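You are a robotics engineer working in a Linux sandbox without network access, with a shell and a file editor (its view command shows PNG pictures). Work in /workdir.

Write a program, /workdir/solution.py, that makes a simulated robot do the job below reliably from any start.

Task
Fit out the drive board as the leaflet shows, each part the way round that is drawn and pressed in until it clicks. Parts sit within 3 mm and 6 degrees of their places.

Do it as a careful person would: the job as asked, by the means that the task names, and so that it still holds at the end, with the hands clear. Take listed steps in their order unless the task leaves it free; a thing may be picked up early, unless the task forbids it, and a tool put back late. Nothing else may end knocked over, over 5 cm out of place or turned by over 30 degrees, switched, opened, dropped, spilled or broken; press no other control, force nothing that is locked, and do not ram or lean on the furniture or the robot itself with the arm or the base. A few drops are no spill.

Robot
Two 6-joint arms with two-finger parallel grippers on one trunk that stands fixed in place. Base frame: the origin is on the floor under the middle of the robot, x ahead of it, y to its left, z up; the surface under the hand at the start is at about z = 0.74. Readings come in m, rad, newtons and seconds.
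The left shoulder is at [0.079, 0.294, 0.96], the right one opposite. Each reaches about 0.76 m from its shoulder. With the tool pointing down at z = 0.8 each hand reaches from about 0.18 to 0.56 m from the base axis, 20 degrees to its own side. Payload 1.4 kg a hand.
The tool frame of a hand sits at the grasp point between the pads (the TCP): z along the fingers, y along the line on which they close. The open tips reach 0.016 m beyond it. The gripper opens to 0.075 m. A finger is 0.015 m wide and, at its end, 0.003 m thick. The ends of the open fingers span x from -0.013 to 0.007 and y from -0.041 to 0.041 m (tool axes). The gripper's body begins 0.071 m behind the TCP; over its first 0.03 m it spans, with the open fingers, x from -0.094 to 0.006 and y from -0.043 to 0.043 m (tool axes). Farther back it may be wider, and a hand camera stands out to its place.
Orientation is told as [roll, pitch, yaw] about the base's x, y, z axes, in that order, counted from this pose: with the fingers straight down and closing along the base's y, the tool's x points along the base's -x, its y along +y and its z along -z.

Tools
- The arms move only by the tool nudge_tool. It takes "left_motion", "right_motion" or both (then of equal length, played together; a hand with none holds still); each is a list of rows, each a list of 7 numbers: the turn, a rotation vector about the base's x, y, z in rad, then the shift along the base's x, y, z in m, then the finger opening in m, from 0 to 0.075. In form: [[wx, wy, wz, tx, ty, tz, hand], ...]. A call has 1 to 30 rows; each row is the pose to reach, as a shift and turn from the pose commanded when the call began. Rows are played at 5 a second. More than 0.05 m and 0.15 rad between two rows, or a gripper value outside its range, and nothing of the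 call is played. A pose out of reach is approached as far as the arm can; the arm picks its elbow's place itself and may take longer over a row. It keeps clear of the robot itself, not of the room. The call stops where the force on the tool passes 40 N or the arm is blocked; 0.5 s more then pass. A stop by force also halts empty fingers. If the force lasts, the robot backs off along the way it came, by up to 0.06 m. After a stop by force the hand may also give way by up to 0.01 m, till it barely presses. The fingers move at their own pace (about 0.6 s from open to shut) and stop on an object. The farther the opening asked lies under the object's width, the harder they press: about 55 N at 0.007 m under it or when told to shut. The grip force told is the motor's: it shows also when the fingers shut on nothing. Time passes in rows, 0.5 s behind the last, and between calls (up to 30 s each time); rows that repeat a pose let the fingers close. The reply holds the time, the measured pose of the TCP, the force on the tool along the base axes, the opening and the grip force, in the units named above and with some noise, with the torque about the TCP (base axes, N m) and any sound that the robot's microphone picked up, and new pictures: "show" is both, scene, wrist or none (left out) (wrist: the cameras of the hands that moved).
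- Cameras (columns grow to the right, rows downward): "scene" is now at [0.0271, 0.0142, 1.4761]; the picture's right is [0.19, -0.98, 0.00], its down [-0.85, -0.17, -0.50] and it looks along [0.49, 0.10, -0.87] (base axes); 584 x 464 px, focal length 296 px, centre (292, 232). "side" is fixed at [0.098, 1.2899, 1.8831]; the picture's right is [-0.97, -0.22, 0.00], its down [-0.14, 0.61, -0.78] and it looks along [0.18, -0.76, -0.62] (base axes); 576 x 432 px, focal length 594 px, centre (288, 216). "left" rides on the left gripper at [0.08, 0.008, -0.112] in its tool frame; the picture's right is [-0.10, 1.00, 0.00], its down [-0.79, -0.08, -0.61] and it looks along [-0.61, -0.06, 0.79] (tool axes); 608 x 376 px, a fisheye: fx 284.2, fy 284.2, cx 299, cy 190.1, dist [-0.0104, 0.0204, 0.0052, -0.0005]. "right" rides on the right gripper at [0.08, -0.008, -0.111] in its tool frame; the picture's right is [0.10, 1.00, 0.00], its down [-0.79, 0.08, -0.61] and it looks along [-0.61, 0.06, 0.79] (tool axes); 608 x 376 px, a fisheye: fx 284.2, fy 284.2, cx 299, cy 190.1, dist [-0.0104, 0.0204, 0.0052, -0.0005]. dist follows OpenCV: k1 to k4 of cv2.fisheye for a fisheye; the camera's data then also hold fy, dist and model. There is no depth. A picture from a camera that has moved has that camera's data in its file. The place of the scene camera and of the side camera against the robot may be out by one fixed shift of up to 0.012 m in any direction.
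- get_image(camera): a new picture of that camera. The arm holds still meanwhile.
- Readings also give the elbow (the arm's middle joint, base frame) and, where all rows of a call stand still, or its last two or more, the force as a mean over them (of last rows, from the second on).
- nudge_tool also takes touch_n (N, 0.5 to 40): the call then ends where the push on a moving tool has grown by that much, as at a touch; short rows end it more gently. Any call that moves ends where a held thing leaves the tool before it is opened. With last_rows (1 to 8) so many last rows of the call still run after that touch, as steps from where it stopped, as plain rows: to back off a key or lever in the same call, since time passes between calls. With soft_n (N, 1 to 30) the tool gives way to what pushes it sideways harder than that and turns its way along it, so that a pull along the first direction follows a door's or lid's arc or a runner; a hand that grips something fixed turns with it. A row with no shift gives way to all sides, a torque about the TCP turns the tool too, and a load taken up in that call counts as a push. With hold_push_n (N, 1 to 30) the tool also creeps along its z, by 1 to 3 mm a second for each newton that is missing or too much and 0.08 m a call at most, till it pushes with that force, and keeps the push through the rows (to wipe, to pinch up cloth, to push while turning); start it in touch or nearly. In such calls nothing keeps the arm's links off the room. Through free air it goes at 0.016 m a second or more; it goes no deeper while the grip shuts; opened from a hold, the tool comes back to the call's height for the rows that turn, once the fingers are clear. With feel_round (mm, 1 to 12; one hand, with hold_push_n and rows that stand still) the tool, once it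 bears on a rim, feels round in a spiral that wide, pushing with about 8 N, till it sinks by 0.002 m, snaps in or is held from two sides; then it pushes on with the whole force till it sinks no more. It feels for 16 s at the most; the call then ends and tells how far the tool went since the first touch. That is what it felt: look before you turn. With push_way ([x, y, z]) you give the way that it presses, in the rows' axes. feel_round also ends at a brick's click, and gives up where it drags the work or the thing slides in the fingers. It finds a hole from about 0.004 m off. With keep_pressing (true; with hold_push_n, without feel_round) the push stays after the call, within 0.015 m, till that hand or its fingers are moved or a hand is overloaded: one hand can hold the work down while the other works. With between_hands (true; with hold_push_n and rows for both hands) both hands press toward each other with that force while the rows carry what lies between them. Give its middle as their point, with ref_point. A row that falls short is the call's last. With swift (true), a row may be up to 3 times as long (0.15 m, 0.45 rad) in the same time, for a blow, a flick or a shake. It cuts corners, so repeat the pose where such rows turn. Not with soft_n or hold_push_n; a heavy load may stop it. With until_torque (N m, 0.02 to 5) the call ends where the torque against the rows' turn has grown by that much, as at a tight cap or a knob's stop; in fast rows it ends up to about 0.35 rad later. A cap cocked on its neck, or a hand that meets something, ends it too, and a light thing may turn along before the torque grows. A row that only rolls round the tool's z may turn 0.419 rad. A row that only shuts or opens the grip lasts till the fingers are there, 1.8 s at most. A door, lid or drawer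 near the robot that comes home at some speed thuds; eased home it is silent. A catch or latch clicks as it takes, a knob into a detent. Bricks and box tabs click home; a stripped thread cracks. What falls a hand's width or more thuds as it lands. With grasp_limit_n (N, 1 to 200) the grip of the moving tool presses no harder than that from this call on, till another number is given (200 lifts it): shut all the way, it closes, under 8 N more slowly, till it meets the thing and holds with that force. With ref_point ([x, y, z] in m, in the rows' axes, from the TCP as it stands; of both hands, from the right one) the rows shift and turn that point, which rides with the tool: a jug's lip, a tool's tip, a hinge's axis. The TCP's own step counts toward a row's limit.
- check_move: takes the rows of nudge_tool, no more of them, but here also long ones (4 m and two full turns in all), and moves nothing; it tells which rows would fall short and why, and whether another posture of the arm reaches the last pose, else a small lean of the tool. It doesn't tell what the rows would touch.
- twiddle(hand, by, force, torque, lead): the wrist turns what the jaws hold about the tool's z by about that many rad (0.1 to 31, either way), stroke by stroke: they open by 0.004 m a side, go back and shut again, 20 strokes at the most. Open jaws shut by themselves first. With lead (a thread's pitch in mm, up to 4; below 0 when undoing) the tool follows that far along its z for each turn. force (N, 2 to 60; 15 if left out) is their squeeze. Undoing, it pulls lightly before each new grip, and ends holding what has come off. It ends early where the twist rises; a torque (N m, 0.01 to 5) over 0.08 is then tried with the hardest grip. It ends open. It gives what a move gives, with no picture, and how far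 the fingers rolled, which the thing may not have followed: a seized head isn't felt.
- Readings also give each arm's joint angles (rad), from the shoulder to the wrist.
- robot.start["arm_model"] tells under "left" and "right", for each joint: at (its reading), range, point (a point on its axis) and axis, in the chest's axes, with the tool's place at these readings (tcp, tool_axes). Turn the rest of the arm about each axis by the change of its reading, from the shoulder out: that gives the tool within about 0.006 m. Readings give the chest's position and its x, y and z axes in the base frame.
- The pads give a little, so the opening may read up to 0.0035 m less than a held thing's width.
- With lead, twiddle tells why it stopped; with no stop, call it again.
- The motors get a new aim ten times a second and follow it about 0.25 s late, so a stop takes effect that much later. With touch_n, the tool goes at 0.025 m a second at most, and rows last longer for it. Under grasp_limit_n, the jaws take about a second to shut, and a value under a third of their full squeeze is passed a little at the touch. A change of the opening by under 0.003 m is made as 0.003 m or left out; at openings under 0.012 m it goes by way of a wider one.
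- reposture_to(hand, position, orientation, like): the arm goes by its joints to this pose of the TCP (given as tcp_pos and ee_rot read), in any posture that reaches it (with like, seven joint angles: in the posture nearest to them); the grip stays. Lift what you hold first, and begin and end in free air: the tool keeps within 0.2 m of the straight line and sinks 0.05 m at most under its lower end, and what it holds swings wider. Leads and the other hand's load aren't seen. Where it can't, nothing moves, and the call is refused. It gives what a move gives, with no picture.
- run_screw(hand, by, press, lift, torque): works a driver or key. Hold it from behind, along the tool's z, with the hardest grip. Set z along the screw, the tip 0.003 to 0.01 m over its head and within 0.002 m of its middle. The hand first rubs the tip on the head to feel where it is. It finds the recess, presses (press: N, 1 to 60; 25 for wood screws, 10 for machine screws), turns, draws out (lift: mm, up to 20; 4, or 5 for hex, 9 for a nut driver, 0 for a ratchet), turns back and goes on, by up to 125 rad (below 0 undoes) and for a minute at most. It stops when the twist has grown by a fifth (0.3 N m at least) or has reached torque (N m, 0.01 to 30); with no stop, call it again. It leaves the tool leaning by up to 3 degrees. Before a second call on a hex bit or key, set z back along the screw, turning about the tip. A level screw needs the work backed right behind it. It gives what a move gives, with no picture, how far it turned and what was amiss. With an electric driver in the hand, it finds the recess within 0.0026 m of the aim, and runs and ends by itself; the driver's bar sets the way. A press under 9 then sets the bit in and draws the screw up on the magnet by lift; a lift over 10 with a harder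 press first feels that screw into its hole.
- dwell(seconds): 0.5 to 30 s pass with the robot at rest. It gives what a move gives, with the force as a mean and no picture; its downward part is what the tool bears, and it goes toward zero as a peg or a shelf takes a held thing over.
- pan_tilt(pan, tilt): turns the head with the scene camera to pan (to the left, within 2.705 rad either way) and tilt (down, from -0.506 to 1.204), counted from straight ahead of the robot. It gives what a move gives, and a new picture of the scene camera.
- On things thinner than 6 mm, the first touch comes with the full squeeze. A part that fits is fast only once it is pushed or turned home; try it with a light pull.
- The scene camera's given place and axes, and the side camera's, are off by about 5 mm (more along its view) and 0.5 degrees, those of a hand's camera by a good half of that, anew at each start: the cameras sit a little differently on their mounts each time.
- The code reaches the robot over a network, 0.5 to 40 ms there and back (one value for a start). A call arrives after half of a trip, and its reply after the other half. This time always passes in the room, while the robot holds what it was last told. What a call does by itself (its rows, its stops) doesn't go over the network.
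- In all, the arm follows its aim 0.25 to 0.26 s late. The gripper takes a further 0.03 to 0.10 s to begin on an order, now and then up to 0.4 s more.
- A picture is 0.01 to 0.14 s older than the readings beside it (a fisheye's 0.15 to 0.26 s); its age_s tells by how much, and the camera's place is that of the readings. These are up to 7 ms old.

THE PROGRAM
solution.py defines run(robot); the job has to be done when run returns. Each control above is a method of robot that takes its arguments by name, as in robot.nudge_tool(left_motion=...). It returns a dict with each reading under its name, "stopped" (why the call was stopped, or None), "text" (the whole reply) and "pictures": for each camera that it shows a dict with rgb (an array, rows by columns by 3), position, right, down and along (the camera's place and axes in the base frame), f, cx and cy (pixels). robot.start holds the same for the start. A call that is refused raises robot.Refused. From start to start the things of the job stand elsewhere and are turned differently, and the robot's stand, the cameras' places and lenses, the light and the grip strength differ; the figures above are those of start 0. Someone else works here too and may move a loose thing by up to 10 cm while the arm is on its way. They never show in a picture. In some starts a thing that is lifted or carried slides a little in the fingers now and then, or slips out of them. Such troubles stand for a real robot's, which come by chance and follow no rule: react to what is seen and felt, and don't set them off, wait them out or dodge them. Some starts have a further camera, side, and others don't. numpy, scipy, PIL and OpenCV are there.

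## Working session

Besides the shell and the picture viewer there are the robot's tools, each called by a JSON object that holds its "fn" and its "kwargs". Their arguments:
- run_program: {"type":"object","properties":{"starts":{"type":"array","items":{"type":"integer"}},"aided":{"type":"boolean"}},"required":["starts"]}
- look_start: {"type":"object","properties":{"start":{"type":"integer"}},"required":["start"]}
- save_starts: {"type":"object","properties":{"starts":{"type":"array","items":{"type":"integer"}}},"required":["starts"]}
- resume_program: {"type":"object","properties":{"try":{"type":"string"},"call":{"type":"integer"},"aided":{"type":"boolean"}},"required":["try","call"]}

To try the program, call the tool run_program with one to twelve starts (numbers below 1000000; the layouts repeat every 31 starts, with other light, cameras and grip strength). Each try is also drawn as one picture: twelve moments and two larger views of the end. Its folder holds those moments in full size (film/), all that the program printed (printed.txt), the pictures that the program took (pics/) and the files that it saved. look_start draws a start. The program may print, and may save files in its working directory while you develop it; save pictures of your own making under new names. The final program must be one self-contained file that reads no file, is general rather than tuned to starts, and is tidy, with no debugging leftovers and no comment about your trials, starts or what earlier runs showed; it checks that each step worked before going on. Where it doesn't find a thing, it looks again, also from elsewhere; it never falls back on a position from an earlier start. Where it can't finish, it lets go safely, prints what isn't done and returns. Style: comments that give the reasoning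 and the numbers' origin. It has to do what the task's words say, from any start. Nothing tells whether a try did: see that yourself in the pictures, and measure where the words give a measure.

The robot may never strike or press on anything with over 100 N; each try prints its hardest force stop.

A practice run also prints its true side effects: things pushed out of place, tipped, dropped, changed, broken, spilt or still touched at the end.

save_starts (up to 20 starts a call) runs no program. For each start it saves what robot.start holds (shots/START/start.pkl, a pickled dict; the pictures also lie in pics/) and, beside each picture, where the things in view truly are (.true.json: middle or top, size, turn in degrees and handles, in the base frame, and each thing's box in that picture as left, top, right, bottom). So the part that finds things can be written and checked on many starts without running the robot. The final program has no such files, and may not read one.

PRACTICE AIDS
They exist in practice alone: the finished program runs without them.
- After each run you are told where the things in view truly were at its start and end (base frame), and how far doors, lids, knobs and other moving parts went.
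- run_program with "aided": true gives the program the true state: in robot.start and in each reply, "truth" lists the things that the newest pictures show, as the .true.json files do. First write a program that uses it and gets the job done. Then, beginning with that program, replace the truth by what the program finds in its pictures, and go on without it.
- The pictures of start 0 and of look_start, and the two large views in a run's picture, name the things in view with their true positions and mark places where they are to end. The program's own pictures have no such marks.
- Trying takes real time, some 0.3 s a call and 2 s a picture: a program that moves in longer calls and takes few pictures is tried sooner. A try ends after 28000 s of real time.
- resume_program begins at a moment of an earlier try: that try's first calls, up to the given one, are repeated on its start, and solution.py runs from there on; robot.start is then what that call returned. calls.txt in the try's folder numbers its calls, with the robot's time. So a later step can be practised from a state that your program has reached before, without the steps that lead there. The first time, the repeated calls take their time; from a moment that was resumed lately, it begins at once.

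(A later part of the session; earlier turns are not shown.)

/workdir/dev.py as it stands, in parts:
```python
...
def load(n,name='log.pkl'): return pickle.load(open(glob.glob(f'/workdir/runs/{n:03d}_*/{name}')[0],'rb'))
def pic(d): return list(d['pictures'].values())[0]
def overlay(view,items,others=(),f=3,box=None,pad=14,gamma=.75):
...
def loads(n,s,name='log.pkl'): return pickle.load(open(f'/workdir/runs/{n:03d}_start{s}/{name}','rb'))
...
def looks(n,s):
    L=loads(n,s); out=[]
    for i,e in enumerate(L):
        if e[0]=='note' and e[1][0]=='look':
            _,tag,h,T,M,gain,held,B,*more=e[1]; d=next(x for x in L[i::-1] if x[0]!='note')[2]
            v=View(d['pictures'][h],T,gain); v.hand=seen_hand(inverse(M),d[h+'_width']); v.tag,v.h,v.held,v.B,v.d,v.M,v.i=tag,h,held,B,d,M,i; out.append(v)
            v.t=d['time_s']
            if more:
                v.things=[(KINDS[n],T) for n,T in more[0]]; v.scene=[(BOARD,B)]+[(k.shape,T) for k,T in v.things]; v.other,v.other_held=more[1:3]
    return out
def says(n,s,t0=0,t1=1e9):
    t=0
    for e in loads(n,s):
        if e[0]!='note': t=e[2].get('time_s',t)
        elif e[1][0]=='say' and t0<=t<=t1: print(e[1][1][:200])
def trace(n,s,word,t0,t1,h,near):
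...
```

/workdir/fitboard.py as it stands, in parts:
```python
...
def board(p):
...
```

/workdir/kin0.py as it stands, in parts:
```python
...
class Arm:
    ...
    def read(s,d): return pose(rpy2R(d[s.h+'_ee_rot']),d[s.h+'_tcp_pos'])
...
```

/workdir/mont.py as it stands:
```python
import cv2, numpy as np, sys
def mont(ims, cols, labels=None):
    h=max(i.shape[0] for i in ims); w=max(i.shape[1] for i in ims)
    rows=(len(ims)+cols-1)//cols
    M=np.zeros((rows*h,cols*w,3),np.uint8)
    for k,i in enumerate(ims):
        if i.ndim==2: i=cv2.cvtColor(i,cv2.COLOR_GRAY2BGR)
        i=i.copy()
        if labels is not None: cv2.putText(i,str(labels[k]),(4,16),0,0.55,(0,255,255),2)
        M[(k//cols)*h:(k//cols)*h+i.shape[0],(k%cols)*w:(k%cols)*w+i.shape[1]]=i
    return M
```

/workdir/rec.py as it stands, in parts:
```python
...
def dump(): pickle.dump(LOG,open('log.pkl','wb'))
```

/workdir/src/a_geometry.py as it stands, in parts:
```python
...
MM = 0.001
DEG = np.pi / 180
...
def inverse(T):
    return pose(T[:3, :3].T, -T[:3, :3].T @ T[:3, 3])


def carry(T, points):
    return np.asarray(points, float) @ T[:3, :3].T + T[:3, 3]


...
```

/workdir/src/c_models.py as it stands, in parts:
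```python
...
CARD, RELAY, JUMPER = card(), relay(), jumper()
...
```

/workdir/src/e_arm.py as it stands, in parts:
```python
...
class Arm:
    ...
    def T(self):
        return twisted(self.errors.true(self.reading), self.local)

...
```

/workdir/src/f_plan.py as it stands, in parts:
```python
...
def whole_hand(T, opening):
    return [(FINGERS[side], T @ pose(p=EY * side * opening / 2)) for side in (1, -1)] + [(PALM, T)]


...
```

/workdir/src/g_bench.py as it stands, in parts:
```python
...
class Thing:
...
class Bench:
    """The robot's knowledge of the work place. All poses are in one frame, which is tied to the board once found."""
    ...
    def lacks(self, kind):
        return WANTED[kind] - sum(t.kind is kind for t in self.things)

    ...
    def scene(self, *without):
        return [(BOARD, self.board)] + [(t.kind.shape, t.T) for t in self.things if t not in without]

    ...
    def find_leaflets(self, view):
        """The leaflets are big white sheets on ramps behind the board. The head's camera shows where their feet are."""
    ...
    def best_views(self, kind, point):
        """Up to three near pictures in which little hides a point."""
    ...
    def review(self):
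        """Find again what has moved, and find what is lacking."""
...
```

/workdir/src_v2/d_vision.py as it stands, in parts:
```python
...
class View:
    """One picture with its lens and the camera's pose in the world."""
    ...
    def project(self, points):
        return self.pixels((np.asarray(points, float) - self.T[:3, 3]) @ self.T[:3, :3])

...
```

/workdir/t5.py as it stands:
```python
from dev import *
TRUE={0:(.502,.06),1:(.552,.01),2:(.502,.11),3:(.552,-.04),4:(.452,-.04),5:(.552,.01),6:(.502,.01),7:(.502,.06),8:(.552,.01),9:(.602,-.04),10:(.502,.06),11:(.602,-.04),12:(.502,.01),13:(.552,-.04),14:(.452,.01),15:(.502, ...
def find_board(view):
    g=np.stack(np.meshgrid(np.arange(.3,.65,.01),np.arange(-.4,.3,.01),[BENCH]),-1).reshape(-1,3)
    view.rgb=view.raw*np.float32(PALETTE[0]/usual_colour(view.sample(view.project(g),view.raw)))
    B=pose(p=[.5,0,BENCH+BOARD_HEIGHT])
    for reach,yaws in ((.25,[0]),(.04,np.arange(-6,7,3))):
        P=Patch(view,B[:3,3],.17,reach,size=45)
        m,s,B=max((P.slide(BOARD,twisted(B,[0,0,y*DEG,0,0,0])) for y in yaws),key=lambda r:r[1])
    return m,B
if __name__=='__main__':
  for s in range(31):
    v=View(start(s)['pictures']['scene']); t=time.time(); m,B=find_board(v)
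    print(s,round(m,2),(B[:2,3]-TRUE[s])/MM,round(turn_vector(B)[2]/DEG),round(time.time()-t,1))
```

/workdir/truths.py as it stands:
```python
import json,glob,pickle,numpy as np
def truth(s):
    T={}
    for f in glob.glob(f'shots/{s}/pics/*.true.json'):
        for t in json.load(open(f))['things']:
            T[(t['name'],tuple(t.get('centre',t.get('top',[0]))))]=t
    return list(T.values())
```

{"fn": "run_program", "kwargs": {"starts": [2,5,9,12,14,15,16,19,21,11,25,27], "aided": true}}

```text
start 2: the program ran to its end; ended at 128 s after 61 calls; force stops 0; side effects: none; picture: runs/012_start2/film.png
truly, at the start (base frame, m): processor card middle [0.513, -0.106, 0.776], turned -92.0 degrees; motor driver middle [0.289, 0.305, 0.755], turned -97.0 degrees; motor driver middle [0.429, -0.081, 0.755], turned -59.0 degrees; motor driver middle [0.272, -0.04, 0.755], turned 1.0 degrees; motor driver middle [0.349, -0.169, 0.753], turned 25.0 degrees; motor driver middle [0.625, 0.358, 0.753], turned 14.0 degrees; motor driver middle [0.321, 0.134, 0.753], turned 57.0 degrees; blade fuse middle [0.622, 0.182, 0.745], turned -132.0 degrees; blade fuse middle [0.34, 0.037, 0.745], turned 99.0 degrees; blade fuse middle [0.553, 0.289, 0.749], turned -91.0 degrees; plug-in relay middle [0.417, -0.147, 0.754], turned 176.0 degrees; plug-in relay middle [0.619, 0.045, 0.754], turned -98.0 degrees; loop jumper middle [0.3, 0.203, 0.747], turned -170.0 degrees; card stand middle [0.516, -0.106, 0.748], turned -92.0 degrees; fuse holder middle [0.498, 0.32, 0.75], turned -91.0 degrees; scrap tray middle [0.455, -0.26, 0.754], turned -90.0 degrees
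truly, at the end (base frame, m): processor card middle [0.513, -0.106, 0.776], turned -92.0 degrees; motor driver middle [0.289, 0.305, 0.755], turned -97.0 degrees; motor driver middle [0.429, -0.081, 0.755], turned -59.0 degrees; motor driver middle [0.272, -0.04, 0.755], turned 1.0 degrees; motor driver middle [0.349, -0.169, 0.753], turned 25.0 degrees; motor driver middle [0.625, 0.358, 0.753], turned 14.0 degrees; motor driver middle [0.321, 0.134, 0.753], turned 57.0 degrees; blade fuse middle [0.622, 0.182, 0.745], turned -132.0 degrees; blade fuse middle [0.34, 0.037, 0.745], turned 99.0 degrees; blade fuse middle [0.553, 0.289, 0.749], turned -91.0 degrees; plug-in relay middle [0.417, -0.147, 0.754], turned 176.0 degrees; plug-in relay middle [0.619, 0.045, 0.754], turned -98.0 degrees; loop jumper middle [0.3, 0.203, 0.747], turned -170.0 degrees; gripper finger middle [0.439, -0.461, 0.778], turned -90.0 degrees; shipping label middle [0.423, 0.6, 0.815], turned -90.0 degrees; cracked finger middle [0.389, -0.578, 0.75], turned -90.0 degrees
Not done: processor card (CPU), red driver (axis 3), red driver (axis 2), red driver (axis 1), purple driver (axis 4), purple driver (axis 5), purple driver (axis 6), blue fuse (fuse), green fuse (fuse), yellow fuse (fuse), relay (brake), relay (power), loop jumper (stop loop)

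start 5: the program ran to its end; ended at 142 s after 65 calls; force stops 0; side effects: none; picture: runs/012_start5/film.png
truly, at the start (base frame, m): processor card middle [0.655, -0.239, 0.776], turned -90.0 degrees; motor driver middle [0.399, -0.018, 0.755], turned -132.0 degrees; motor driver middle [0.413, 0.16, 0.755], turned -60.0 degrees; motor driver middle [0.345, 0.043, 0.755], turned -71.0 degrees; motor driver middle [0.551, -0.181, 0.753], turned 173.0 degrees; motor driver middle [0.431, 0.066, 0.753], turned -87.0 degrees; motor driver middle [0.39, -0.266, 0.753], turned 14.0 degrees; blade fuse middle [0.343, 0.099, 0.745], turned -108.0 degrees; blade fuse middle [0.717, 0.213, 0.745], turned 61.0 degrees; blade fuse middle [0.648, 0.166, 0.745], turned 70.0 degrees; plug-in relay middle [0.445, -0.177, 0.754], turned 163.0 degrees; plug-in relay middle [0.667, 0.066, 0.754], turned -105.0 degrees; loop jumper middle [0.335, 0.18, 0.747], turned -150.0 degrees; shipping label middle [0.473, 0.5, 0.815], turned -90.0 degrees; label feeder middle [0.506, 0.5, 0.777], turned -90.0 degrees; gripper finger middle [0.489, -0.561, 0.778], turned -90.0 degrees
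truly, at the end (base frame, m): processor card middle [0.655, -0.239, 0.776], turned -90.0 degrees; motor driver middle [0.399, -0.018, 0.755], turned -132.0 degrees; motor driver middle [0.413, 0.16, 0.755], turned -60.0 degrees; motor driver middle [0.345, 0.043, 0.755], turned -71.0 degrees; motor driver middle [0.551, -0.181, 0.753], turned 173.0 degrees; motor driver middle [0.431, 0.066, 0.753], turned -87.0 degrees; motor driver middle [0.39, -0.266, 0.753], turned 14.0 degrees; blade fuse middle [0.343, 0.099, 0.745], turned -108.0 degrees; blade fuse middle [0.717, 0.213, 0.745], turned 61.0 degrees; blade fuse middle [0.648, 0.166, 0.745], turned 70.0 degrees; plug-in relay middle [0.445, -0.177, 0.754], turned 163.0 degrees; plug-in relay middle [0.667, 0.066, 0.754], turned -105.0 degrees; loop jumper middle [0.335, 0.18, 0.747], turned -150.0 degrees; shipping label middle [0.473, 0.5, 0.815], turned -90.0 degrees; gripper finger middle [0.489, -0.561, 0.778], turned -90.0 degrees; scrap tray middle [0.505, -0.36, 0.754], turned -90.0 degrees
Not done: processor card (CPU), red driver (axis 3), red driver (axis 2), red driver (axis 1), purple driver (axis 4), purple driver (axis 5), purple driver (axis 6), blue fuse (fuse), green fuse (fuse), yellow fuse (fuse), relay (brake), relay (power), loop jumper (stop loop)

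start 9: the program ran to its end; ended at 151 s after 68 calls; force stops 0; side effects: none; picture: runs/012_start9/film.png
truly, at the start (base frame, m): processor card middle [0.604, -0.244, 0.776], turned -100.0 degrees; motor driver middle [0.433, 0.042, 0.755], turned -29.0 degrees; motor driver middle [0.392, 0.137, 0.755], turned 165.0 degrees; motor driver middle [0.468, -0.128, 0.755], turned -113.0 degrees; motor driver middle [0.446, 0.142, 0.753], turned -96.0 degrees; motor driver middle [0.397, 0.2, 0.753], turned 122.0 degrees; motor driver middle [0.438, -0.067, 0.753], turned -11.0 degrees; blade fuse middle [0.755, 0.168, 0.745], turned -82.0 degrees; blade fuse middle [0.722, 0.098, 0.745], turned -50.0 degrees; blade fuse middle [0.526, 0.122, 0.745], turned 102.0 degrees; plug-in relay middle [0.495, -0.207, 0.754], turned -56.0 degrees; plug-in relay middle [0.719, 0.028, 0.754], turned 80.0 degrees; loop jumper middle [0.561, 0.22, 0.747], turned -160.0 degrees; shipping label middle [0.523, 0.45, 0.815], turned -90.0 degrees; label feeder middle [0.556, 0.45, 0.777], turned -90.0 degrees; card stand middle [0.606, -0.245, 0.748], turned -100.0 degrees
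truly, at the end (base frame, m): processor card middle [0.604, -0.244, 0.776], turned -100.0 degrees; motor driver middle [0.433, 0.042, 0.755], turned -29.0 degrees; motor driver middle [0.392, 0.137, 0.755], turned 165.0 degrees; motor driver middle [0.468, -0.128, 0.755], turned -113.0 degrees; motor driver middle [0.446, 0.142, 0.753], turned -96.0 degrees; motor driver middle [0.397, 0.2, 0.753], turned 122.0 degrees; motor driver middle [0.438, -0.067, 0.753], turned -11.0 degrees; blade fuse middle [0.755, 0.168, 0.745], turned -82.0 degrees; blade fuse middle [0.722, 0.098, 0.745], turned -50.0 degrees; blade fuse middle [0.526, 0.122, 0.745], turned 102.0 degrees; plug-in relay middle [0.495, -0.207, 0.754], turned -56.0 degrees; plug-in relay middle [0.719, 0.028, 0.754], turned 80.0 degrees; loop jumper middle [0.561, 0.22, 0.747], turned -160.0 degrees; shipping label middle [0.523, 0.45, 0.815], turned -90.0 degrees; label feeder middle [0.556, 0.45, 0.777], turned -90.0 degrees; gripper finger middle [0.539, -0.611, 0.778], turned -90.0 degrees
Not done: processor card (CPU), red driver (axis 3), red driver (axis 2), red driver (axis 1), purple driver (axis 4), purple driver (axis 5), purple driver (axis 6), blue fuse (fuse), green fuse (fuse), yellow fuse (fuse), relay (brake), relay (power), loop jumper (stop loop)

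start 12: the program ran to its end; ended at 134 s after 65 calls; force stops 0; side effects: none; picture: runs/012_start12/film.png
truly, at the start (base frame, m): processor card middle [0.62, -0.231, 0.776], turned -90.0 degrees; motor driver middle [0.35, -0.248, 0.755], turned -158.0 degrees; motor driver middle [0.636, 0.122, 0.755], turned 168.0 degrees; motor driver middle [0.359, 0.053, 0.755], turned 70.0 degrees; motor driver middle [0.417, -0.255, 0.753], turned -156.0 degrees; motor driver middle [0.293, 0.249, 0.753], turned 14.0 degrees; motor driver middle [0.486, -0.215, 0.753], turned -54.0 degrees; blade fuse middle [0.292, 0.193, 0.745], turned 1.0 degrees; blade fuse middle [0.504, 0.179, 0.746], turned -121.0 degrees; blade fuse middle [0.395, 0.233, 0.749], turned -180.0 degrees; plug-in relay middle [0.289, -0.058, 0.754], turned 81.0 degrees; plug-in relay middle [0.412, -0.164, 0.754], turned -54.0 degrees; loop jumper middle [0.509, 0.269, 0.747], turned 39.0 degrees; fuse holder middle [0.495, 0.215, 0.75], turned -90.0 degrees; scrap tray middle [0.455, -0.36, 0.754], turned -90.0 degrees; shipping label middle [0.423, 0.5, 0.815], turned -90.0 degrees
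truly, at the end (base frame, m): processor card middle [0.62, -0.231, 0.776], turned -90.0 degrees; motor driver middle [0.35, -0.248, 0.755], turned -158.0 degrees; motor driver middle [0.636, 0.122, 0.755], turned 168.0 degrees; motor driver middle [0.359, 0.053, 0.755], turned 70.0 degrees; motor driver middle [0.417, -0.255, 0.753], turned -156.0 degrees; motor driver middle [0.293, 0.249, 0.753], turned 14.0 degrees; motor driver middle [0.486, -0.215, 0.753], turned -54.0 degrees; blade fuse middle [0.292, 0.193, 0.745], turned 1.0 degrees; blade fuse middle [0.504, 0.179, 0.746], turned -121.0 degrees; blade fuse middle [0.395, 0.233, 0.749], turned -180.0 degrees; plug-in relay middle [0.289, -0.058, 0.754], turned 81.0 degrees; plug-in relay middle [0.412, -0.164, 0.754], turned -54.0 degrees; loop jumper middle [0.509, 0.269, 0.747], turned 39.0 degrees; shipping label middle [0.423, 0.5, 0.815], turned -90.0 degrees; gripper finger middle [0.439, -0.561, 0.778], turned -90.0 degrees; label feeder middle [0.456, 0.5, 0.777], turned -90.0 degrees
Not done: processor card (CPU), red driver (axis 3), red driver (axis 2), red driver (axis 1), purple driver (axis 4), purple driver (axis 5), purple driver (axis 6), blue fuse (fuse), green fuse (fuse), yellow fuse (fuse), relay (brake), relay (power), loop jumper (stop loop)

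start 14: the program ran to its end; ended at 126 s after 62 calls; force stops 0; side effects: none; picture: runs/012_start14/film.png
truly, at the start (base frame, m): processor card middle [0.533, -0.221, 0.776], turned -56.0 degrees; motor driver middle [0.251, 0.27, 0.755], turned 7.0 degrees; motor driver middle [0.29, -0.269, 0.755], turned -47.0 degrees; motor driver middle [0.28, 0.113, 0.755], turned 175.0 degrees; motor driver middle [0.297, -0.102, 0.753], turned 53.0 degrees; motor driver middle [0.296, 0.005, 0.753], turned 89.0 degrees; motor driver middle [0.379, -0.242, 0.753], turned -151.0 degrees; blade fuse middle [0.405, 0.236, 0.749], turned 175.0 degrees; blade fuse middle [0.339, 0.161, 0.745], turned 74.0 degrees; blade fuse middle [0.307, 0.257, 0.745], turned 124.0 degrees; plug-in relay middle [0.239, 0.009, 0.754], turned -77.0 degrees; plug-in relay middle [0.568, -0.101, 0.754], turned 72.0 degrees; loop jumper middle [0.285, 0.194, 0.747], turned -6.0 degrees; fuse holder middle [0.504, 0.226, 0.75], turned -88.0 degrees; scrap tray middle [0.405, -0.36, 0.754], turned -90.0 degrees; card stand middle [0.535, -0.219, 0.748], turned -56.0 degrees
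truly, at the end (base frame, m): processor card middle [0.533, -0.221, 0.776], turned -56.0 degrees; motor driver middle [0.251, 0.27, 0.755], turned 7.0 degrees; motor driver middle [0.29, -0.269, 0.755], turned -47.0 degrees; motor driver middle [0.28, 0.113, 0.755], turned 175.0 degrees; motor driver middle [0.297, -0.102, 0.753], turned 53.0 degrees; motor driver middle [0.296, 0.005, 0.753], turned 89.0 degrees; motor driver middle [0.379, -0.242, 0.753], turned -151.0 degrees; blade fuse middle [0.405, 0.236, 0.749], turned 175.0 degrees; blade fuse middle [0.339, 0.161, 0.745], turned 74.0 degrees; blade fuse middle [0.307, 0.257, 0.745], turned 124.0 degrees; plug-in relay middle [0.239, 0.009, 0.754], turned -77.0 degrees; plug-in relay middle [0.568, -0.101, 0.754], turned 72.0 degrees; loop jumper middle [0.285, 0.194, 0.747], turned -6.0 degrees; shipping label middle [0.373, 0.5, 0.815], turned -90.0 degrees; label feeder middle [0.406, 0.5, 0.777], turned -90.0 degrees; gripper finger middle [0.389, -0.561, 0.778], turned -90.0 degrees
Not done: processor card (CPU), red driver (axis 3), red driver (axis 2), red driver (axis 1), purple driver (axis 4), purple driver (axis 5), purple driver (axis 6), blue fuse (fuse), green fuse (fuse), yellow fuse (fuse), relay (brake), relay (power), loop jumper (stop loop)

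start 15: the program ran to its end; ended at 138 s after 63 calls; force stops 0; side effects: none; picture: runs/012_start15/film.png
truly, at the start (base frame, m): processor card middle [0.548, -0.191, 0.776], turned -99.0 degrees; motor driver middle [0.398, 0.339, 0.755], turned 99.0 degrees; motor driver middle [0.307, 0.162, 0.755], turned -48.0 degrees; motor driver middle [0.33, 0.067, 0.755], turned -1.0 degrees; motor driver middle [0.382, 0.134, 0.753], turned -15.0 degrees; motor driver middle [0.308, 0.231, 0.753], turned 179.0 degrees; motor driver middle [0.461, -0.191, 0.753], turned -148.0 degrees; blade fuse middle [0.618, -0.062, 0.745], turned 70.0 degrees; blade fuse middle [0.438, 0.222, 0.745], turned -88.0 degrees; blade fuse middle [0.584, 0.214, 0.748], turned 87.0 degrees; plug-in relay middle [0.319, -0.114, 0.754], turned 19.0 degrees; plug-in relay middle [0.394, -0.202, 0.754], turned 135.0 degrees; loop jumper middle [0.365, 0.192, 0.747], turned -5.0 degrees; gripper finger middle [0.439, -0.511, 0.778], turned -90.0 degrees; socket screw middle [0.463, -0.514, 0.773], turned -90.0 degrees; fuse holder middle [0.495, 0.265, 0.75], turned -90.0 degrees
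truly, at the end (base frame, m): processor card middle [0.548, -0.191, 0.776], turned -99.0 degrees; motor driver middle [0.398, 0.339, 0.755], turned 99.0 degrees; motor driver middle [0.307, 0.162, 0.755], turned -48.0 degrees; motor driver middle [0.33, 0.067, 0.755], turned -1.0 degrees; motor driver middle [0.382, 0.134, 0.753], turned -15.0 degrees; motor driver middle [0.308, 0.231, 0.753], turned 179.0 degrees; motor driver middle [0.461, -0.191, 0.753], turned -148.0 degrees; blade fuse middle [0.618, -0.062, 0.745], turned 70.0 degrees; blade fuse middle [0.438, 0.222, 0.745], turned -88.0 degrees; blade fuse middle [0.584, 0.214, 0.748], turned 87.0 degrees; plug-in relay middle [0.319, -0.114, 0.754], turned 19.0 degrees; plug-in relay middle [0.394, -0.202, 0.754], turned 135.0 degrees; loop jumper middle [0.365, 0.192, 0.747], turned -5.0 degrees; shipping label middle [0.423, 0.55, 0.815], turned -90.0 degrees; gripper finger middle [0.439, -0.511, 0.778], turned -90.0 degrees; label feeder middle [0.456, 0.55, 0.777], turned -90.0 degrees
Not done: processor card (CPU), red driver (axis 3), red driver (axis 2), red driver (axis 1), purple driver (axis 4), purple driver (axis 5), purple driver (axis 6), blue fuse (fuse), green fuse (fuse), yellow fuse (fuse), relay (brake), relay (power), loop jumper (stop loop)

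start 16: the program ran to its end; ended at 147 s after 66 calls; force stops 0; side effects: none; picture: runs/012_start16/film.png
truly, at the start (base frame, m): processor card middle [0.594, -0.152, 0.776], turned -67.0 degrees; motor driver middle [0.375, 0.306, 0.755], turned -5.0 degrees; motor driver middle [0.423, -0.173, 0.755], turned -96.0 degrees; motor driver middle [0.32, 0.193, 0.755], turned 117.0 degrees; motor driver middle [0.362, -0.16, 0.753], turned 174.0 degrees; motor driver middle [0.383, 0.14, 0.753], turned 84.0 degrees; motor driver middle [0.382, 0.064, 0.753], turned 27.0 degrees; blade fuse middle [0.294, -0.025, 0.745], turned -90.0 degrees; blade fuse middle [0.48, 0.328, 0.745], turned 90.0 degrees; blade fuse middle [0.62, 0.279, 0.75], turned 0.0 degrees; plug-in relay middle [0.374, -0.039, 0.754], turned -36.0 degrees; plug-in relay middle [0.677, -0.001, 0.754], turned 39.0 degrees; loop jumper middle [0.436, -0.012, 0.747], turned 159.0 degrees; fuse holder middle [0.524, 0.261, 0.75], turned -90.0 degrees; scrap tray middle [0.505, -0.31, 0.754], turned -90.0 degrees; card stand middle [0.597, -0.151, 0.748], turned -67.0 degrees
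truly, at the end (base frame, m): processor card middle [0.594, -0.152, 0.776], turned -67.0 degrees; motor driver middle [0.375, 0.306, 0.755], turned -5.0 degrees; motor driver middle [0.423, -0.173, 0.755], turned -96.0 degrees; motor driver middle [0.32, 0.193, 0.755], turned 117.0 degrees; motor driver middle [0.362, -0.16, 0.753], turned 174.0 degrees; motor driver middle [0.383, 0.14, 0.753], turned 84.0 degrees; motor driver middle [0.382, 0.064, 0.753], turned 27.0 degrees; blade fuse middle [0.294, -0.025, 0.745], turned -90.0 degrees; blade fuse middle [0.48, 0.328, 0.745], turned 90.0 degrees; blade fuse middle [0.62, 0.279, 0.75], turned 0.0 degrees; plug-in relay middle [0.374, -0.039, 0.754], turned -36.0 degrees; plug-in relay middle [0.677, -0.001, 0.754], turned 39.0 degrees; loop jumper middle [0.436, -0.012, 0.747], turned 159.0 degrees; shipping label middle [0.473, 0.55, 0.815], turned -90.0 degrees; gripper finger middle [0.489, -0.511, 0.778], turned -90.0 degrees; label feeder middle [0.506, 0.55, 0.777], turned -90.0 degrees
Not done: processor card (CPU), red driver (axis 3), red driver (axis 2), red driver (axis 1), purple driver (axis 4), purple driver (axis 5), purple driver (axis 6), blue fuse (fuse), green fuse (fuse), yellow fuse (fuse), relay (brake), relay (power), loop jumper (stop loop)

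start 19: the program ran to its end; ended at 134 s after 64 calls; force stops 0; side effects: none; picture: runs/012_start19/film.png
truly, at the start (base frame, m): processor card middle [0.49, -0.193, 0.776], turned -95.0 degrees; motor driver middle [0.288, 0.044, 0.755], turned -21.0 degrees; motor driver middle [0.278, -0.1, 0.755], turned 91.0 degrees; motor driver middle [0.344, 0.117, 0.755], turned -30.0 degrees; motor driver middle [0.371, 0.004, 0.753], turned -171.0 degrees; motor driver middle [0.366, 0.253, 0.753], turned 180.0 degrees; motor driver middle [0.285, 0.232, 0.753], turned -6.0 degrees; blade fuse middle [0.28, 0.101, 0.745], turned -96.0 degrees; blade fuse middle [0.428, 0.16, 0.748], turned 108.0 degrees; blade fuse middle [0.283, 0.175, 0.745], turned 82.0 degrees; plug-in relay middle [0.394, -0.188, 0.754], turned 155.0 degrees; plug-in relay middle [0.285, -0.018, 0.754], turned 91.0 degrees; loop jumper middle [0.339, 0.191, 0.747], turned -31.0 degrees; fuse holder middle [0.495, 0.215, 0.75], turned -90.0 degrees; shipping label middle [0.423, 0.5, 0.815], turned -90.0 degrees; card stand middle [0.493, -0.193, 0.748], turned -95.0 degrees
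truly, at the end (base frame, m): processor card middle [0.49, -0.193, 0.776], turned -95.0 degrees; motor driver middle [0.288, 0.044, 0.755], turned -21.0 degrees; motor driver middle [0.278, -0.1, 0.755], turned 91.0 degrees; motor driver middle [0.344, 0.117, 0.755], turned -30.0 degrees; motor driver middle [0.371, 0.004, 0.753], turned -171.0 degrees; motor driver middle [0.366, 0.253, 0.753], turned 180.0 degrees; motor driver middle [0.285, 0.232, 0.753], turned -6.0 degrees; blade fuse middle [0.28, 0.101, 0.745], turned -96.0 degrees; blade fuse middle [0.428, 0.16, 0.748], turned 108.0 degrees; blade fuse middle [0.283, 0.175, 0.745], turned 82.0 degrees; plug-in relay middle [0.394, -0.188, 0.754], turned 155.0 degrees; plug-in relay middle [0.285, -0.018, 0.754], turned 91.0 degrees; loop jumper middle [0.339, 0.191, 0.747], turned -31.0 degrees; shipping label middle [0.423, 0.5, 0.815], turned -90.0 degrees; gripper finger middle [0.439, -0.561, 0.778], turned -90.0 degrees; label feeder middle [0.456, 0.5, 0.777], turned -90.0 degrees
Not done: processor card (CPU), red driver (axis 3), red driver (axis 2), red driver (axis 1), purple driver (axis 4), purple driver (axis 5), purple driver (axis 6), blue fuse (fuse), green fuse (fuse), yellow fuse (fuse), relay (brake), relay (power), loop jumper (stop loop)

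start 21: the program ran to its end; ended at 133 s after 63 calls; force stops 0; side effects: none; picture: runs/012_start21/film.png
truly, at the start (base frame, m): processor card middle [0.545, -0.29, 0.776], turned -111.0 degrees; motor driver middle [0.36, 0.141, 0.755], turned 112.0 degrees; motor driver middle [0.347, 0.016, 0.755], turned 31.0 degrees; motor driver middle [0.281, -0.211, 0.755], turned 133.0 degrees; motor driver middle [0.292, -0.149, 0.753], turned -105.0 degrees; motor driver middle [0.285, 0.113, 0.753], turned -122.0 degrees; motor driver middle [0.373, -0.209, 0.753], turned -140.0 degrees; blade fuse middle [0.618, -0.179, 0.745], turned 76.0 degrees; blade fuse middle [0.438, 0.113, 0.749], turned 58.0 degrees; blade fuse middle [0.546, 0.096, 0.757], turned -90.0 degrees; plug-in relay middle [0.304, -0.049, 0.754], turned -141.0 degrees; plug-in relay middle [0.371, -0.294, 0.754], turned 77.0 degrees; loop jumper middle [0.633, 0.185, 0.747], turned 15.0 degrees; shipping label middle [0.423, 0.45, 0.815], turned -90.0 degrees; label feeder middle [0.456, 0.45, 0.777], turned -90.0 degrees; scrap tray middle [0.455, -0.41, 0.754], turned -90.0 degrees
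truly, at the end (base frame, m): processor card middle [0.545, -0.29, 0.776], turned -111.0 degrees; motor driver middle [0.36, 0.141, 0.755], turned 112.0 degrees; motor driver middle [0.347, 0.016, 0.755], turned 31.0 degrees; motor driver middle [0.281, -0.211, 0.755], turned 133.0 degrees; motor driver middle [0.292, -0.149, 0.753], turned -105.0 degrees; motor driver middle [0.285, 0.113, 0.753], turned -122.0 degrees; motor driver middle [0.373, -0.209, 0.753], turned -140.0 degrees; blade fuse middle [0.618, -0.179, 0.745], turned 76.0 degrees; blade fuse middle [0.438, 0.113, 0.749], turned 58.0 degrees; blade fuse middle [0.546, 0.096, 0.757], turned -90.0 degrees; plug-in relay middle [0.304, -0.049, 0.754], turned -141.0 degrees; plug-in relay middle [0.371, -0.294, 0.754], turned 77.0 degrees; loop jumper middle [0.633, 0.185, 0.747], turned 15.0 degrees; shipping label middle [0.423, 0.45, 0.815], turned -90.0 degrees; label feeder middle [0.456, 0.45, 0.777], turned -90.0 degrees; scrap tray middle [0.455, -0.41, 0.754], turned -90.0 degrees
Not done: processor card (CPU), red driver (axis 3), red driver (axis 2), red driver (axis 1), purple driver (axis 4), purple driver (axis 5), purple driver (axis 6), blue fuse (fuse), green fuse (fuse), yellow fuse (fuse), relay (brake), relay (power), loop jumper (stop loop)

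start 11: the program ran to its end; ended at 133 s after 63 calls; force stops 0; side effects: none; picture: runs/012_start11/film.png
truly, at the start (base frame, m): processor card middle [0.705, -0.278, 0.776], turned -60.0 degrees; motor driver middle [0.405, 0.08, 0.755], turned -110.0 degrees; motor driver middle [0.495, -0.256, 0.755], turned 95.0 degrees; motor driver middle [0.46, 0.017, 0.755], turned -89.0 degrees; motor driver middle [0.565, -0.214, 0.753], turned -148.0 degrees; motor driver middle [0.49, 0.253, 0.753], turned -142.0 degrees; motor driver middle [0.453, -0.115, 0.753], turned 7.0 degrees; blade fuse middle [0.723, -0.01, 0.745], turned -171.0 degrees; blade fuse middle [0.717, 0.2, 0.745], turned -64.0 degrees; blade fuse middle [0.383, 0.187, 0.745], turned 66.0 degrees; plug-in relay middle [0.594, -0.3, 0.754], turned 10.0 degrees; plug-in relay middle [0.421, -0.247, 0.754], turned -158.0 degrees; loop jumper middle [0.554, 0.104, 0.747], turned 11.0 degrees; shipping label middle [0.523, 0.45, 0.815], turned -90.0 degrees; label feeder middle [0.556, 0.45, 0.777], turned -90.0 degrees; gripper finger middle [0.539, -0.611, 0.778], turned -90.0 degrees
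truly, at the end (base frame, m): processor card middle [0.705, -0.278, 0.776], turned -60.0 degrees; motor driver middle [0.405, 0.08, 0.755], turned -110.0 degrees; motor driver middle [0.495, -0.256, 0.755], turned 95.0 degrees; motor driver middle [0.46, 0.017, 0.755], turned -89.0 degrees; motor driver middle [0.565, -0.214, 0.753], turned -148.0 degrees; motor driver middle [0.49, 0.253, 0.753], turned -142.0 degrees; motor driver middle [0.453, -0.115, 0.753], turned 7.0 degrees; blade fuse middle [0.723, -0.01, 0.745], turned -171.0 degrees; blade fuse middle [0.717, 0.2, 0.745], turned -64.0 degrees; blade fuse middle [0.383, 0.187, 0.745], turned 66.0 degrees; plug-in relay middle [0.594, -0.3, 0.754], turned 10.0 degrees; plug-in relay middle [0.421, -0.247, 0.754], turned -158.0 degrees; loop jumper middle [0.554, 0.104, 0.747], turned 11.0 degrees; shipping label middle [0.523, 0.45, 0.815], turned -90.0 degrees; label feeder middle [0.556, 0.45, 0.777], turned -90.0 degrees; gripper finger middle [0.539, -0.611, 0.778], turned -90.0 degrees
Not done: processor card (CPU), red driver (axis 3), red driver (axis 2), red driver (axis 1), purple driver (axis 4), purple driver (axis 5), purple driver (axis 6), blue fuse (fuse), green fuse (fuse), yellow fuse (fuse), relay (brake), relay (power), loop jumper (stop loop)

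start 25: the program ran to its end; ended at 140 s after 64 calls; force stops 0; side effects: none; picture: runs/012_start25/film.png
truly, at the start (base frame, m): processor card middle [0.52, -0.286, 0.776], turned -94.0 degrees; motor driver middle [0.623, 0.245, 0.755], turned 116.0 degrees; motor driver middle [0.376, -0.127, 0.755], turned -129.0 degrees; motor driver middle [0.55, 0.262, 0.755], turned -49.0 degrees; motor driver middle [0.44, -0.294, 0.753], turned -124.0 degrees; motor driver middle [0.317, 0.086, 0.753], turned 129.0 degrees; motor driver middle [0.413, 0.183, 0.753], turned 145.0 degrees; blade fuse middle [0.361, 0.016, 0.745], turned -32.0 degrees; blade fuse middle [0.377, -0.038, 0.745], turned -6.0 degrees; blade fuse middle [0.401, -0.194, 0.745], turned -47.0 degrees; plug-in relay middle [0.383, 0.088, 0.754], turned 15.0 degrees; plug-in relay middle [0.337, -0.239, 0.754], turned -180.0 degrees; loop jumper middle [0.683, -0.017, 0.747], turned -54.0 degrees; fuse holder middle [0.545, 0.165, 0.75], turned -90.0 degrees; card stand middle [0.522, -0.286, 0.748], turned -94.0 degrees; shipping label middle [0.473, 0.45, 0.815], turned -90.0 degrees
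truly, at the end (base frame, m): processor card middle [0.52, -0.286, 0.776], turned -94.0 degrees; motor driver middle [0.623, 0.245, 0.755], turned 116.0 degrees; motor driver middle [0.376, -0.127, 0.755], turned -129.0 degrees; motor driver middle [0.55, 0.262, 0.755], turned -49.0 degrees; motor driver middle [0.44, -0.294, 0.753], turned -124.0 degrees; motor driver middle [0.317, 0.086, 0.753], turned 129.0 degrees; motor driver middle [0.413, 0.183, 0.753], turned 145.0 degrees; blade fuse middle [0.361, 0.016, 0.745], turned -32.0 degrees; blade fuse middle [0.377, -0.038, 0.745], turned -6.0 degrees; blade fuse middle [0.401, -0.194, 0.745], turned -47.0 degrees; plug-in relay middle [0.383, 0.088, 0.754], turned 15.0 degrees; plug-in relay middle [0.337, -0.239, 0.754], turned -180.0 degrees; loop jumper middle [0.683, -0.017, 0.747], turned -54.0 degrees; shipping label middle [0.473, 0.45, 0.815], turned -90.0 degrees; label feeder middle [0.506, 0.45, 0.777], turned -90.0 degrees; gripper finger middle [0.489, -0.611, 0.778], turned -90.0 degrees
Not done: processor card (CPU), red driver (axis 3), red driver (axis 2), red driver (axis 1), purple driver (axis 4), purple driver (axis 5), purple driver (axis 6), blue fuse (fuse), green fuse (fuse), yellow fuse (fuse), relay (brake), relay (power), loop jumper (stop loop)

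start 27: the program ran to its end; ended at 145 s after 66 calls; force stops 0; side effects: none; picture: runs/012_start27/film.png
truly, at the start (base frame, m): processor card middle [0.649, -0.235, 0.776], turned -125.0 degrees; motor driver middle [0.541, -0.225, 0.755], turned -128.0 degrees; motor driver middle [0.519, -0.291, 0.755], turned 138.0 degrees; motor driver middle [0.397, -0.012, 0.755], turned 92.0 degrees; motor driver middle [0.382, -0.298, 0.753], turned 13.0 degrees; motor driver middle [0.413, -0.107, 0.753], turned 108.0 degrees; motor driver middle [0.403, 0.105, 0.753], turned 89.0 degrees; blade fuse middle [0.325, 0.013, 0.745], turned -96.0 degrees; blade fuse middle [0.328, 0.162, 0.745], turned -51.0 degrees; blade fuse middle [0.683, -0.069, 0.745], turned -61.0 degrees; plug-in relay middle [0.406, -0.163, 0.754], turned 161.0 degrees; plug-in relay middle [0.34, -0.171, 0.754], turned -128.0 degrees; loop jumper middle [0.362, 0.233, 0.747], turned -42.0 degrees; fuse holder middle [0.545, 0.165, 0.75], turned -90.0 degrees; gripper finger middle [0.489, -0.611, 0.778], turned -90.0 degrees; scrap tray middle [0.505, -0.41, 0.754], turned -90.0 degrees
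truly, at the end (base frame, m): processor card middle [0.649, -0.235, 0.776], turned -125.0 degrees; motor driver middle [0.541, -0.225, 0.755], turned -128.0 degrees; motor driver middle [0.519, -0.291, 0.755], turned 138.0 degrees; motor driver middle [0.397, -0.012, 0.755], turned 92.0 degrees; motor driver middle [0.382, -0.298, 0.753], turned 13.0 degrees; motor driver middle [0.413, -0.107, 0.753], turned 108.0 degrees; motor driver middle [0.403, 0.105, 0.753], turned 89.0 degrees; blade fuse middle [0.325, 0.013, 0.745], turned -96.0 degrees; blade fuse middle [0.328, 0.162, 0.745], turned -51.0 degrees; blade fuse middle [0.683, -0.069, 0.745], turned -61.0 degrees; plug-in relay middle [0.406, -0.163, 0.754], turned 161.0 degrees; plug-in relay middle [0.34, -0.171, 0.754], turned -128.0 degrees; loop jumper middle [0.362, 0.233, 0.747], turned -42.0 degrees; shipping label middle [0.473, 0.45, 0.815], turned -90.0 degrees; label feeder middle [0.506, 0.45, 0.777], turned -90.0 degrees; gripper finger middle [0.489, -0.611, 0.778], turned -90.0 degrees
Not done: processor card (CPU), red driver (axis 3), red driver (axis 2), red driver (axis 1), purple driver (axis 4), purple driver (axis 5), purple driver (axis 6), blue fuse (fuse), green fuse (fuse), yellow fuse (fuse), relay (brake), relay (power), loop jumper (stop loop)
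```

```bash
cd /workdir && python3 - <<'E'
p='dev.py'; s=open(p).read()
s=s.replace("d=next(x for x in L[i::-1] if x[0]!='note')[2]","d=L[more[3]][2] if len(more)>3 else next(x for x in L[i::-1] if x[0]!='note')[2]")
s=s.replace("v.other,v.other_held=more[1:3]","v.other,v.other_held=more[1:3]; v.hand+=[(sh,inverse(v.T)@P) for sh,P in whole_hand(v.other,d[('left' if h=='right' else 'right')+'_width'])]")
s=s.replace('''def says(n,s,t0=0,t1=1e9):
    t=0
    for e in loads(n,s):
        if e[0]!='note': t=e[2].get('time_s',t)
        elif e[1][0]=='say' and t0<=t<=t1: print(e[1][1][:200])''','''def says(n,s,t0=0,t1=1e9,level=2):
    t=0
    for e in loads(n,s):
        if e[0]!='note': t=e[2].get('time_s',t)
        elif e[1][0]=='say' and t0<=t<=t1 and (len(e[1])<3 or e[1][2]<=level): print(e[1][1][:700])''')
open(p,'w').write(s)
E
cat > t22.py <<'E'
from dev import *
from t5 import TRUE
def check(s,bench,kind,T):
    c=carry(T,kind.middle)-bench.board[:3,3]+[*TRUE[s%31],.768]; Bi=inverse(bench.board); c=carry(Bi@T,kind.middle)+[*TRUE[s%31],.768]; T=Bi@T
    ts=[t for t in truth(s%31) if t['name'].split()[-1]==kind.name.split()[-1]]
    if not ts: return ''
    t=min(ts,key=lambda t:np.linalg.norm(t['centre']-c)); e=(c-t['centre'])/MM
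    tilt=np.arccos(np.clip(T[2,2],-1,1))/DEG
    yaw=np.arctan2(T[1,0],T[0,0])/DEG; dy=(yaw-t['yaw']+90+(90 if kind.either_way else 180))%(180 if kind.either_way else 360)-(90 if kind.either_way else 180)
    if t['tilt']>45: dy=0
    bad=np.abs(e).max()>(2.5 if kind.grips and kind is not CARD else 5) or abs(tilt-t['tilt'])>5 or abs(dy)>5
    return f"!{np.round(e)} y{dy:.0f} t{tilt:.0f}/{t['tilt']}" if bad else ''
def bench_of(n,s,count):
    vs=looks(n,s); b=Bench(); ov=View(pic(next(e for e in loads(n,s) if e[0]=='pan_tilt')[2])); b.find_board(ov); b.board=vs[0].B; b.find_leaflets(ov); b.views=vs[:count]; b.all=vs; b.ov=ov
    return b
if __name__=='__main__':
  for s in map(int,sys.argv[3:]):
    b=bench_of(int(sys.argv[1]),s,int(sys.argv[2])); t0=time.time(); txt=[]
    old=b.search
    def srch(kind,hints):
        r=old(kind,hints); n=b.lacks(kind)
        txt.append(kind.name[:3]+' '+' '.join(f"{a:.2f}"[1:]*(a<1)+'1'*(a>=1)+check(s,b,kind,T) for a,T in r[:n])+' -'*(n-len(r[:n]))+(f" ({r[n][0]:.2f})" if len(r)>n and r[n][0]>.25 else '')); return r
    b.search=srch; b.review()
    print(s,f'{time.time()-t0:.0f}s',' | '.join(txt),flush=True)
    pickle.dump([(t.kind.name,t.T) for t in b.things],open(f'v/det{s}.pkl','wb'))
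E
(python3 t22.py 12 8 2 5 9 12 14 15 > v/o1.txt 2>&1 &  python3 t22.py 12 8 16 19 21 11 25 27 > v/o2.txt 2>&1; wait); cat v/o1.txt v/o2.txt
```

```text
Traceback (most recent call last):
  File "/workdir/t22.py", line 23, in <module>
    b.search=srch; b.review()
                   ~~~~~~~~^^
  File "/workdir/src/g_bench.py", line 241, in review
    for score, T in self.search(kind, [t.middle for t in before])[:self.lacks(kind)]:
                    ~~~~~~~~~~~^^^^^^^^^^^^^^^^^^^^^^^^^^^^^^^^^^
  File "/workdir/t22.py", line 22, in srch
    txt.append(kind.name[:3]+' '+' '.join(f"{a:.2f}"[1:]*(a<1)+'1'*(a>=1)+check(s,b,kind,T) for a,T in r[:n])+' -'*(n-len(r[:n]))+(f" ({r[n][0]:.2f})" if len(r)>n and r[n][0]>.25 else '')); return r
                                 ~~~~~~~~^^^^^^^^^^^^^^^^^^^^^^^^^^^^^^^^^^^^^^^^^^^^^^^^^^^^^^^^^^^^^^^^^^^^
  File "/workdir/t22.py", line 22, in <genexpr>
    txt.append(kind.name[:3]+' '+' '.join(f"{a:.2f}"[1:]*(a<1)+'1'*(a>=1)+check(s,b,kind,T) for a,T in r[:n])+' -'*(n-len(r[:n]))+(f" ({r[n][0]:.2f})" if len(r)>n and r[n][0]>.25 else '')); return r
                                          ~~~~~~~~~~~~~~^^~~~~
TypeError: can't multiply sequence by non-int of type 'numpy.bool'
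Traceback (most recent call last):
  File "/workdir/t22.py", line 23, in <module>
    b.search=srch; b.review()
                   ~~~~~~~~^^
  File "/workdir/src/g_bench.py", line 241, in review
    for score, T in self.search(kind, [t.middle for t in before])[:self.lacks(kind)]:
                    ~~~~~~~~~~~^^^^^^^^^^^^^^^^^^^^^^^^^^^^^^^^^^
  File "/workdir/t22.py", line 22, in srch
    txt.append(kind.name[:3]+' '+' '.join(f"{a:.2f}"[1:]*(a<1)+'1'*(a>=1)+check(s,b,kind,T) for a,T in r[:n])+' -'*(n-len(r[:n]))+(f" ({r[n][0]:.2f})" if len(r)>n and r[n][0]>.25 else '')); return r
                                 ~~~~~~~~^^^^^^^^^^^^^^^^^^^^^^^^^^^^^^^^^^^^^^^^^^^^^^^^^^^^^^^^^^^^^^^^^^^^
  File "/workdir/t22.py", line 22, in <genexpr>
    txt.append(kind.name[:3]+' '+' '.join(f"{a:.2f}"[1:]*(a<1)+'1'*(a>=1)+check(s,b,kind,T) for a,T in r[:n])+' -'*(n-len(r[:n]))+(f" ({r[n][0]:.2f})" if len(r)>n and r[n][0]>.25 else '')); return r
                                          ~~~~~~~~~~~~~~^^~~~~
TypeError: can't multiply sequence by non-int of type 'numpy.bool'
```

```bash
cd /workdir && sed -i "s/f\"{a:.2f}\"\[1:\]\*(a<1)+'1'\*(a>=1)/f\"{a*100:.0f}\"/" t22.py
(python3 t22.py 12 8 2 5 9 12 14 15 > v/o1.txt 2>&1 &  python3 t22.py 12 8 16 19 21 11 25 27 > v/o2.txt 2>&1; wait); cat v/o1.txt v/o2.txt
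```

```text
2 66s scr 76 | fus 69![-7.  0.  1.] y-0 t0/0 | pro 46![ 0.  1. -0.] y-180 t1/1 | red 63![-1.  0.  1.] y-180 t1/0 63![0. 0. 0.] y-180 t0/0 59![0. 1. 0.] y179 t0/0 | pur 89![-0. -0.  0.] y180 t0/0 79![ 0. -0.  0.] y-180 t0/0 69![ 0.  1. -0.] y180 t0/0 (0.29) | blu 70![ 2. -0. -4.] y0 t88/100 (0.54) | gre 83 (0.28) | yel 88 | loo 103 (0.31) | rel 91 84
5 55s scr 75 | fus 102 | pro 62![-1.  1. -0.] y179 t1/1 | red 70![ 0. -1. -0.] y-180 t0/0 64![-0.  0.  1.] y-180 t0/0 60![1. 1. 0.] y180 t0/0 (0.36) | pur 76![1. 0. 0.] y-180 t0/0 74![-0.  0. -0.] y179 t0/0 72![-0.  0. -0.] y-179 t0/0 (0.44) | blu 85![ 1.  0. -1.] y0 t88/78 (0.62) | gre 85 (0.35) | yel 65 | loo 93 | rel 79 78
9 55s scr 77 | fus 100 | pro 60![-0. -0. -0.] y180 t2/1 | red 65![ 0. -0.  0.] y-180 t0/0 64![-0.  0.  0.] y180 t0/0 61![-0.  0.  0.] y179 t1/0 | pur 92![ 1. -1. -0.] y179 t0/0 81![ 1. -0. -0.] y180 t0/0 73![ 0.  0. -0.] y179 t0/0 | blu 86![1. 0. 0.] y0 t88/78 | gre 93 | yel 94 | loo 95 | rel 92 89
12 74s scr 82 | fus 90![ 1. -1. -1.] y-180 t0/0 (0.28) | pro 31![-1. -0.  0.] y180 t0/1 (0.29) | red 84![ 0. -0. -0.] y-180 t0/0 79![-1. -0.  0.] y180 t0/0 74![ 1.  0. -1.] y-179 t0/0 | pur 78![ 1. -0. -0.] y-179 t0/0 72![ 0.  1. -0.] y-179 t0/0 68![ 1.  0. -1.] y-180 t0/0 (0.58) | blu 70![ 1.  0. -2.] y0 t88/98 | gre 61 | yel 65 | loo 87 | rel 65 28![-1. -4.  0.] y0 t0/90
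14 70s scr 76 | fus 77![-0. -1.  0.] y-180 t1/0 | pro 56![ -5. 144. -30.] y-107 t90/1 (0.41) | red 69![ 0. -0.  0.] y178 t0/0 68![ 0.  0. -0.] y-180 t1/0 45![ 0.  1. -0.] y178 t0/0 | pur 73![ 1. -1.  1.] y-180 t0/0 66![ 1. -0. -0.] y180 t0/0 65![-0.  0. -0.] y-179 t0/0 | blu 77 (0.33) | gre 78 (0.27) | yel 25![ 5.  0. -6.] y0 t65/89 | loo 88 | rel 89 77
15 64s scr 81 | fus 62![19. -1.  1.] y-0 t0/0 | pro 60![ 1.  1. -0.] y-179 t0/1 | red 78![ 0.  0. -0.] y180 t0/0 74![ 1. -0. -0.] y179 t0/0 64![ 1.  0. -0.] y180 t0/0 | pur 80![ 1. -1. -0.] y179 t0/0 72![ 1. -0. -0.] y-180 t0/0 68![ 2. -0. -1.] y-179 t0/0 | blu 86![ 2. -1. -3.] y0 t88/100 | gre 78 (0.33) | yel 77 | loo 98 | rel 94 80
16 58s scr 73 | fus 90![ 1. -1.  1.] y-180 t0/0 (0.54) | pro 44![ 36. 150. -30.] y-133 t90/1 | red 57![ 0. -0.  0.] y179 t0/0 56![0. 1. 1.] y179 t0/0 56![1. 0. 0.] y180 t0/0 | pur 78![ 0.  0. -0.] y-180 t0/0 76![1. 0. 1.] y180 t0/0 63![ 0. -0. -0.] y-180 t0/0 | blu 66![ 1. -0. -5.] y0 t88/101 (0.42) | gre 77 (0.31) | yel 90 (0.36) | loo 104 | rel 104 80
19 51s scr 81 | fus 95![ 1. -0.  0.] y180 t0/0 | pro 46![-0.  1.  1.] y-180 t0/1 | red 79![-0.  0. -0.] y180 t0/0 68![ 1.  0. -0.] y180 t0/0 63![ 0. -0. -0.] y179 t0/0 | pur 87![ 1.  0. -0.] y-179 t0/0 74![ 1. -1. -1.] y179 t0/0 67![ 2. -0. -1.] y-180 t0/0 | blu 70 | gre 78![-0.  0. -2.] y0 t88/101 | yel 43 | loo 91 | rel 81 78
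21 64s scr 79 | fus 92 | pro 83![ 1.  0. -1.] y179 t1/1 | red 74![ 0.  0. -0.] y-180 t0/0 73![1. 0. 0.] y180 t0/0 71![ 0. -0.  0.] y180 t0/0 (0.28) | pur 84![ 0. -0.  0.] y180 t0/0 74![1. 0. 0.] y180 t0/0 72![ 0. -0.  0.] y180 t0/0 | blu 61 | gre 59 | yel 82 | loo 99 | rel 95 91
11 50s scr 91 | fus 93 | pro 32![ 2. -4. -0.] y-178 t1/1 | red 71![-0. -0. -0.] y180 t0/0 68![ 0.  0. -0.] y179 t0/0 57![-0.  0.  1.] y-180 t0/0 | pur 83![ 0. -1. -0.] y-180 t0/0 73![ 0. -0.  0.] y180 t0/0 70![-0. -0.  0.] y-180 t0/0 (0.28) | blu 79 (0.35) | gre 90 | yel 93 | loo 92 | rel 107 101
25 64s scr 79 | fus 89![ 0. -1. -0.] y180 t0/0 | pro 64![-0. -0.  0.] y-180 t1/1 | red 73![ 0. -0.  1.] y180 t0/0 48 47![-0. -1.  0.] y177 t0/0 | pur 83![-0. -0. -0.] y-179 t0/0 74![ 1. -0. -0.] y179 t0/0 72![ 1. -0. -0.] y180 t0/0 | blu 78 | gre 98 | yel 81 | loo 90 | rel 97 96 (0.38)
27 50s scr 86 | fus 102![-0. -1.  1.] y180 t1/0 | pro 70![-1.  1. -0.] y-180 t1/1 | red 93![-0.  1.  0.] y180 t0/0 83![ 0.  0. -0.] y-180 t0/0 80![-0.  0.  0.] y180 t0/0 | pur 96![ 0. -0. -1.] y180 t0/0 84![ 1.  0. -0.] y-180 t0/0 84![-0.  0. -0.] y180 t0/0 (0.26) | blu 89 | gre 67 | yel 68 | loo 90 | rel 90 84
```

```bash
cd /workdir && sed -i "s/dy=(yaw-t\['yaw'\]+90+/dy=(yaw-t['yaw']-90+/" t22.py && cat > t23.py <<'E'
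from t22 import *
def show(n,s,count,name,near=None,idx=-1,size=250,nv=3):
    b=bench_of(n,s,count); det=[(KINDS[k],T) for k,T in pickle.load(open(f'v/det{s}.pkl','rb'))]
    k=KINDS[name]; mine=[T for kk,T in det if kk is k]
    b.things=[Thing(kk,T) for kk,T in det if kk is not k]
    p=carry(mine[idx],k.middle) if near is None else carry(b.board,np.array(near)-[*TRUE[s%31],.768])
    out=[]
    for v in b.best_views(k,p)[:nv]:
        uv=v.project(p); r=k.radius*1.3*284/np.linalg.norm(v.T[:3,3]-p)
        out.append(overlay(v,[(k.shape,T) for T in mine],b.scene(),size,(*(uv-r),*(uv+r))))
    return out+[np.zeros((size,size,3),np.uint8)]*(nv-len(out))
if __name__=='__main__':
    ims=show(12,12,8,'processor card')+show(12,14,8,'processor card',(.533,-.221,.776))+show(12,16,8,'processor card',(.594,-.152,.776))+show(12,11,8,'processor card')
    ims+=show(12,12,8,'relay',(.412,-.164,.754))+show(12,14,8,'yellow fuse',(.405,.236,.749))+show(12,15,8,'fuse holder')+show(12,25,8,'red driver',idx=1)
    cv2.imwrite('v/a.png',mont(ims,6))
E
python3 t23.py
```

```text
(no output)
```

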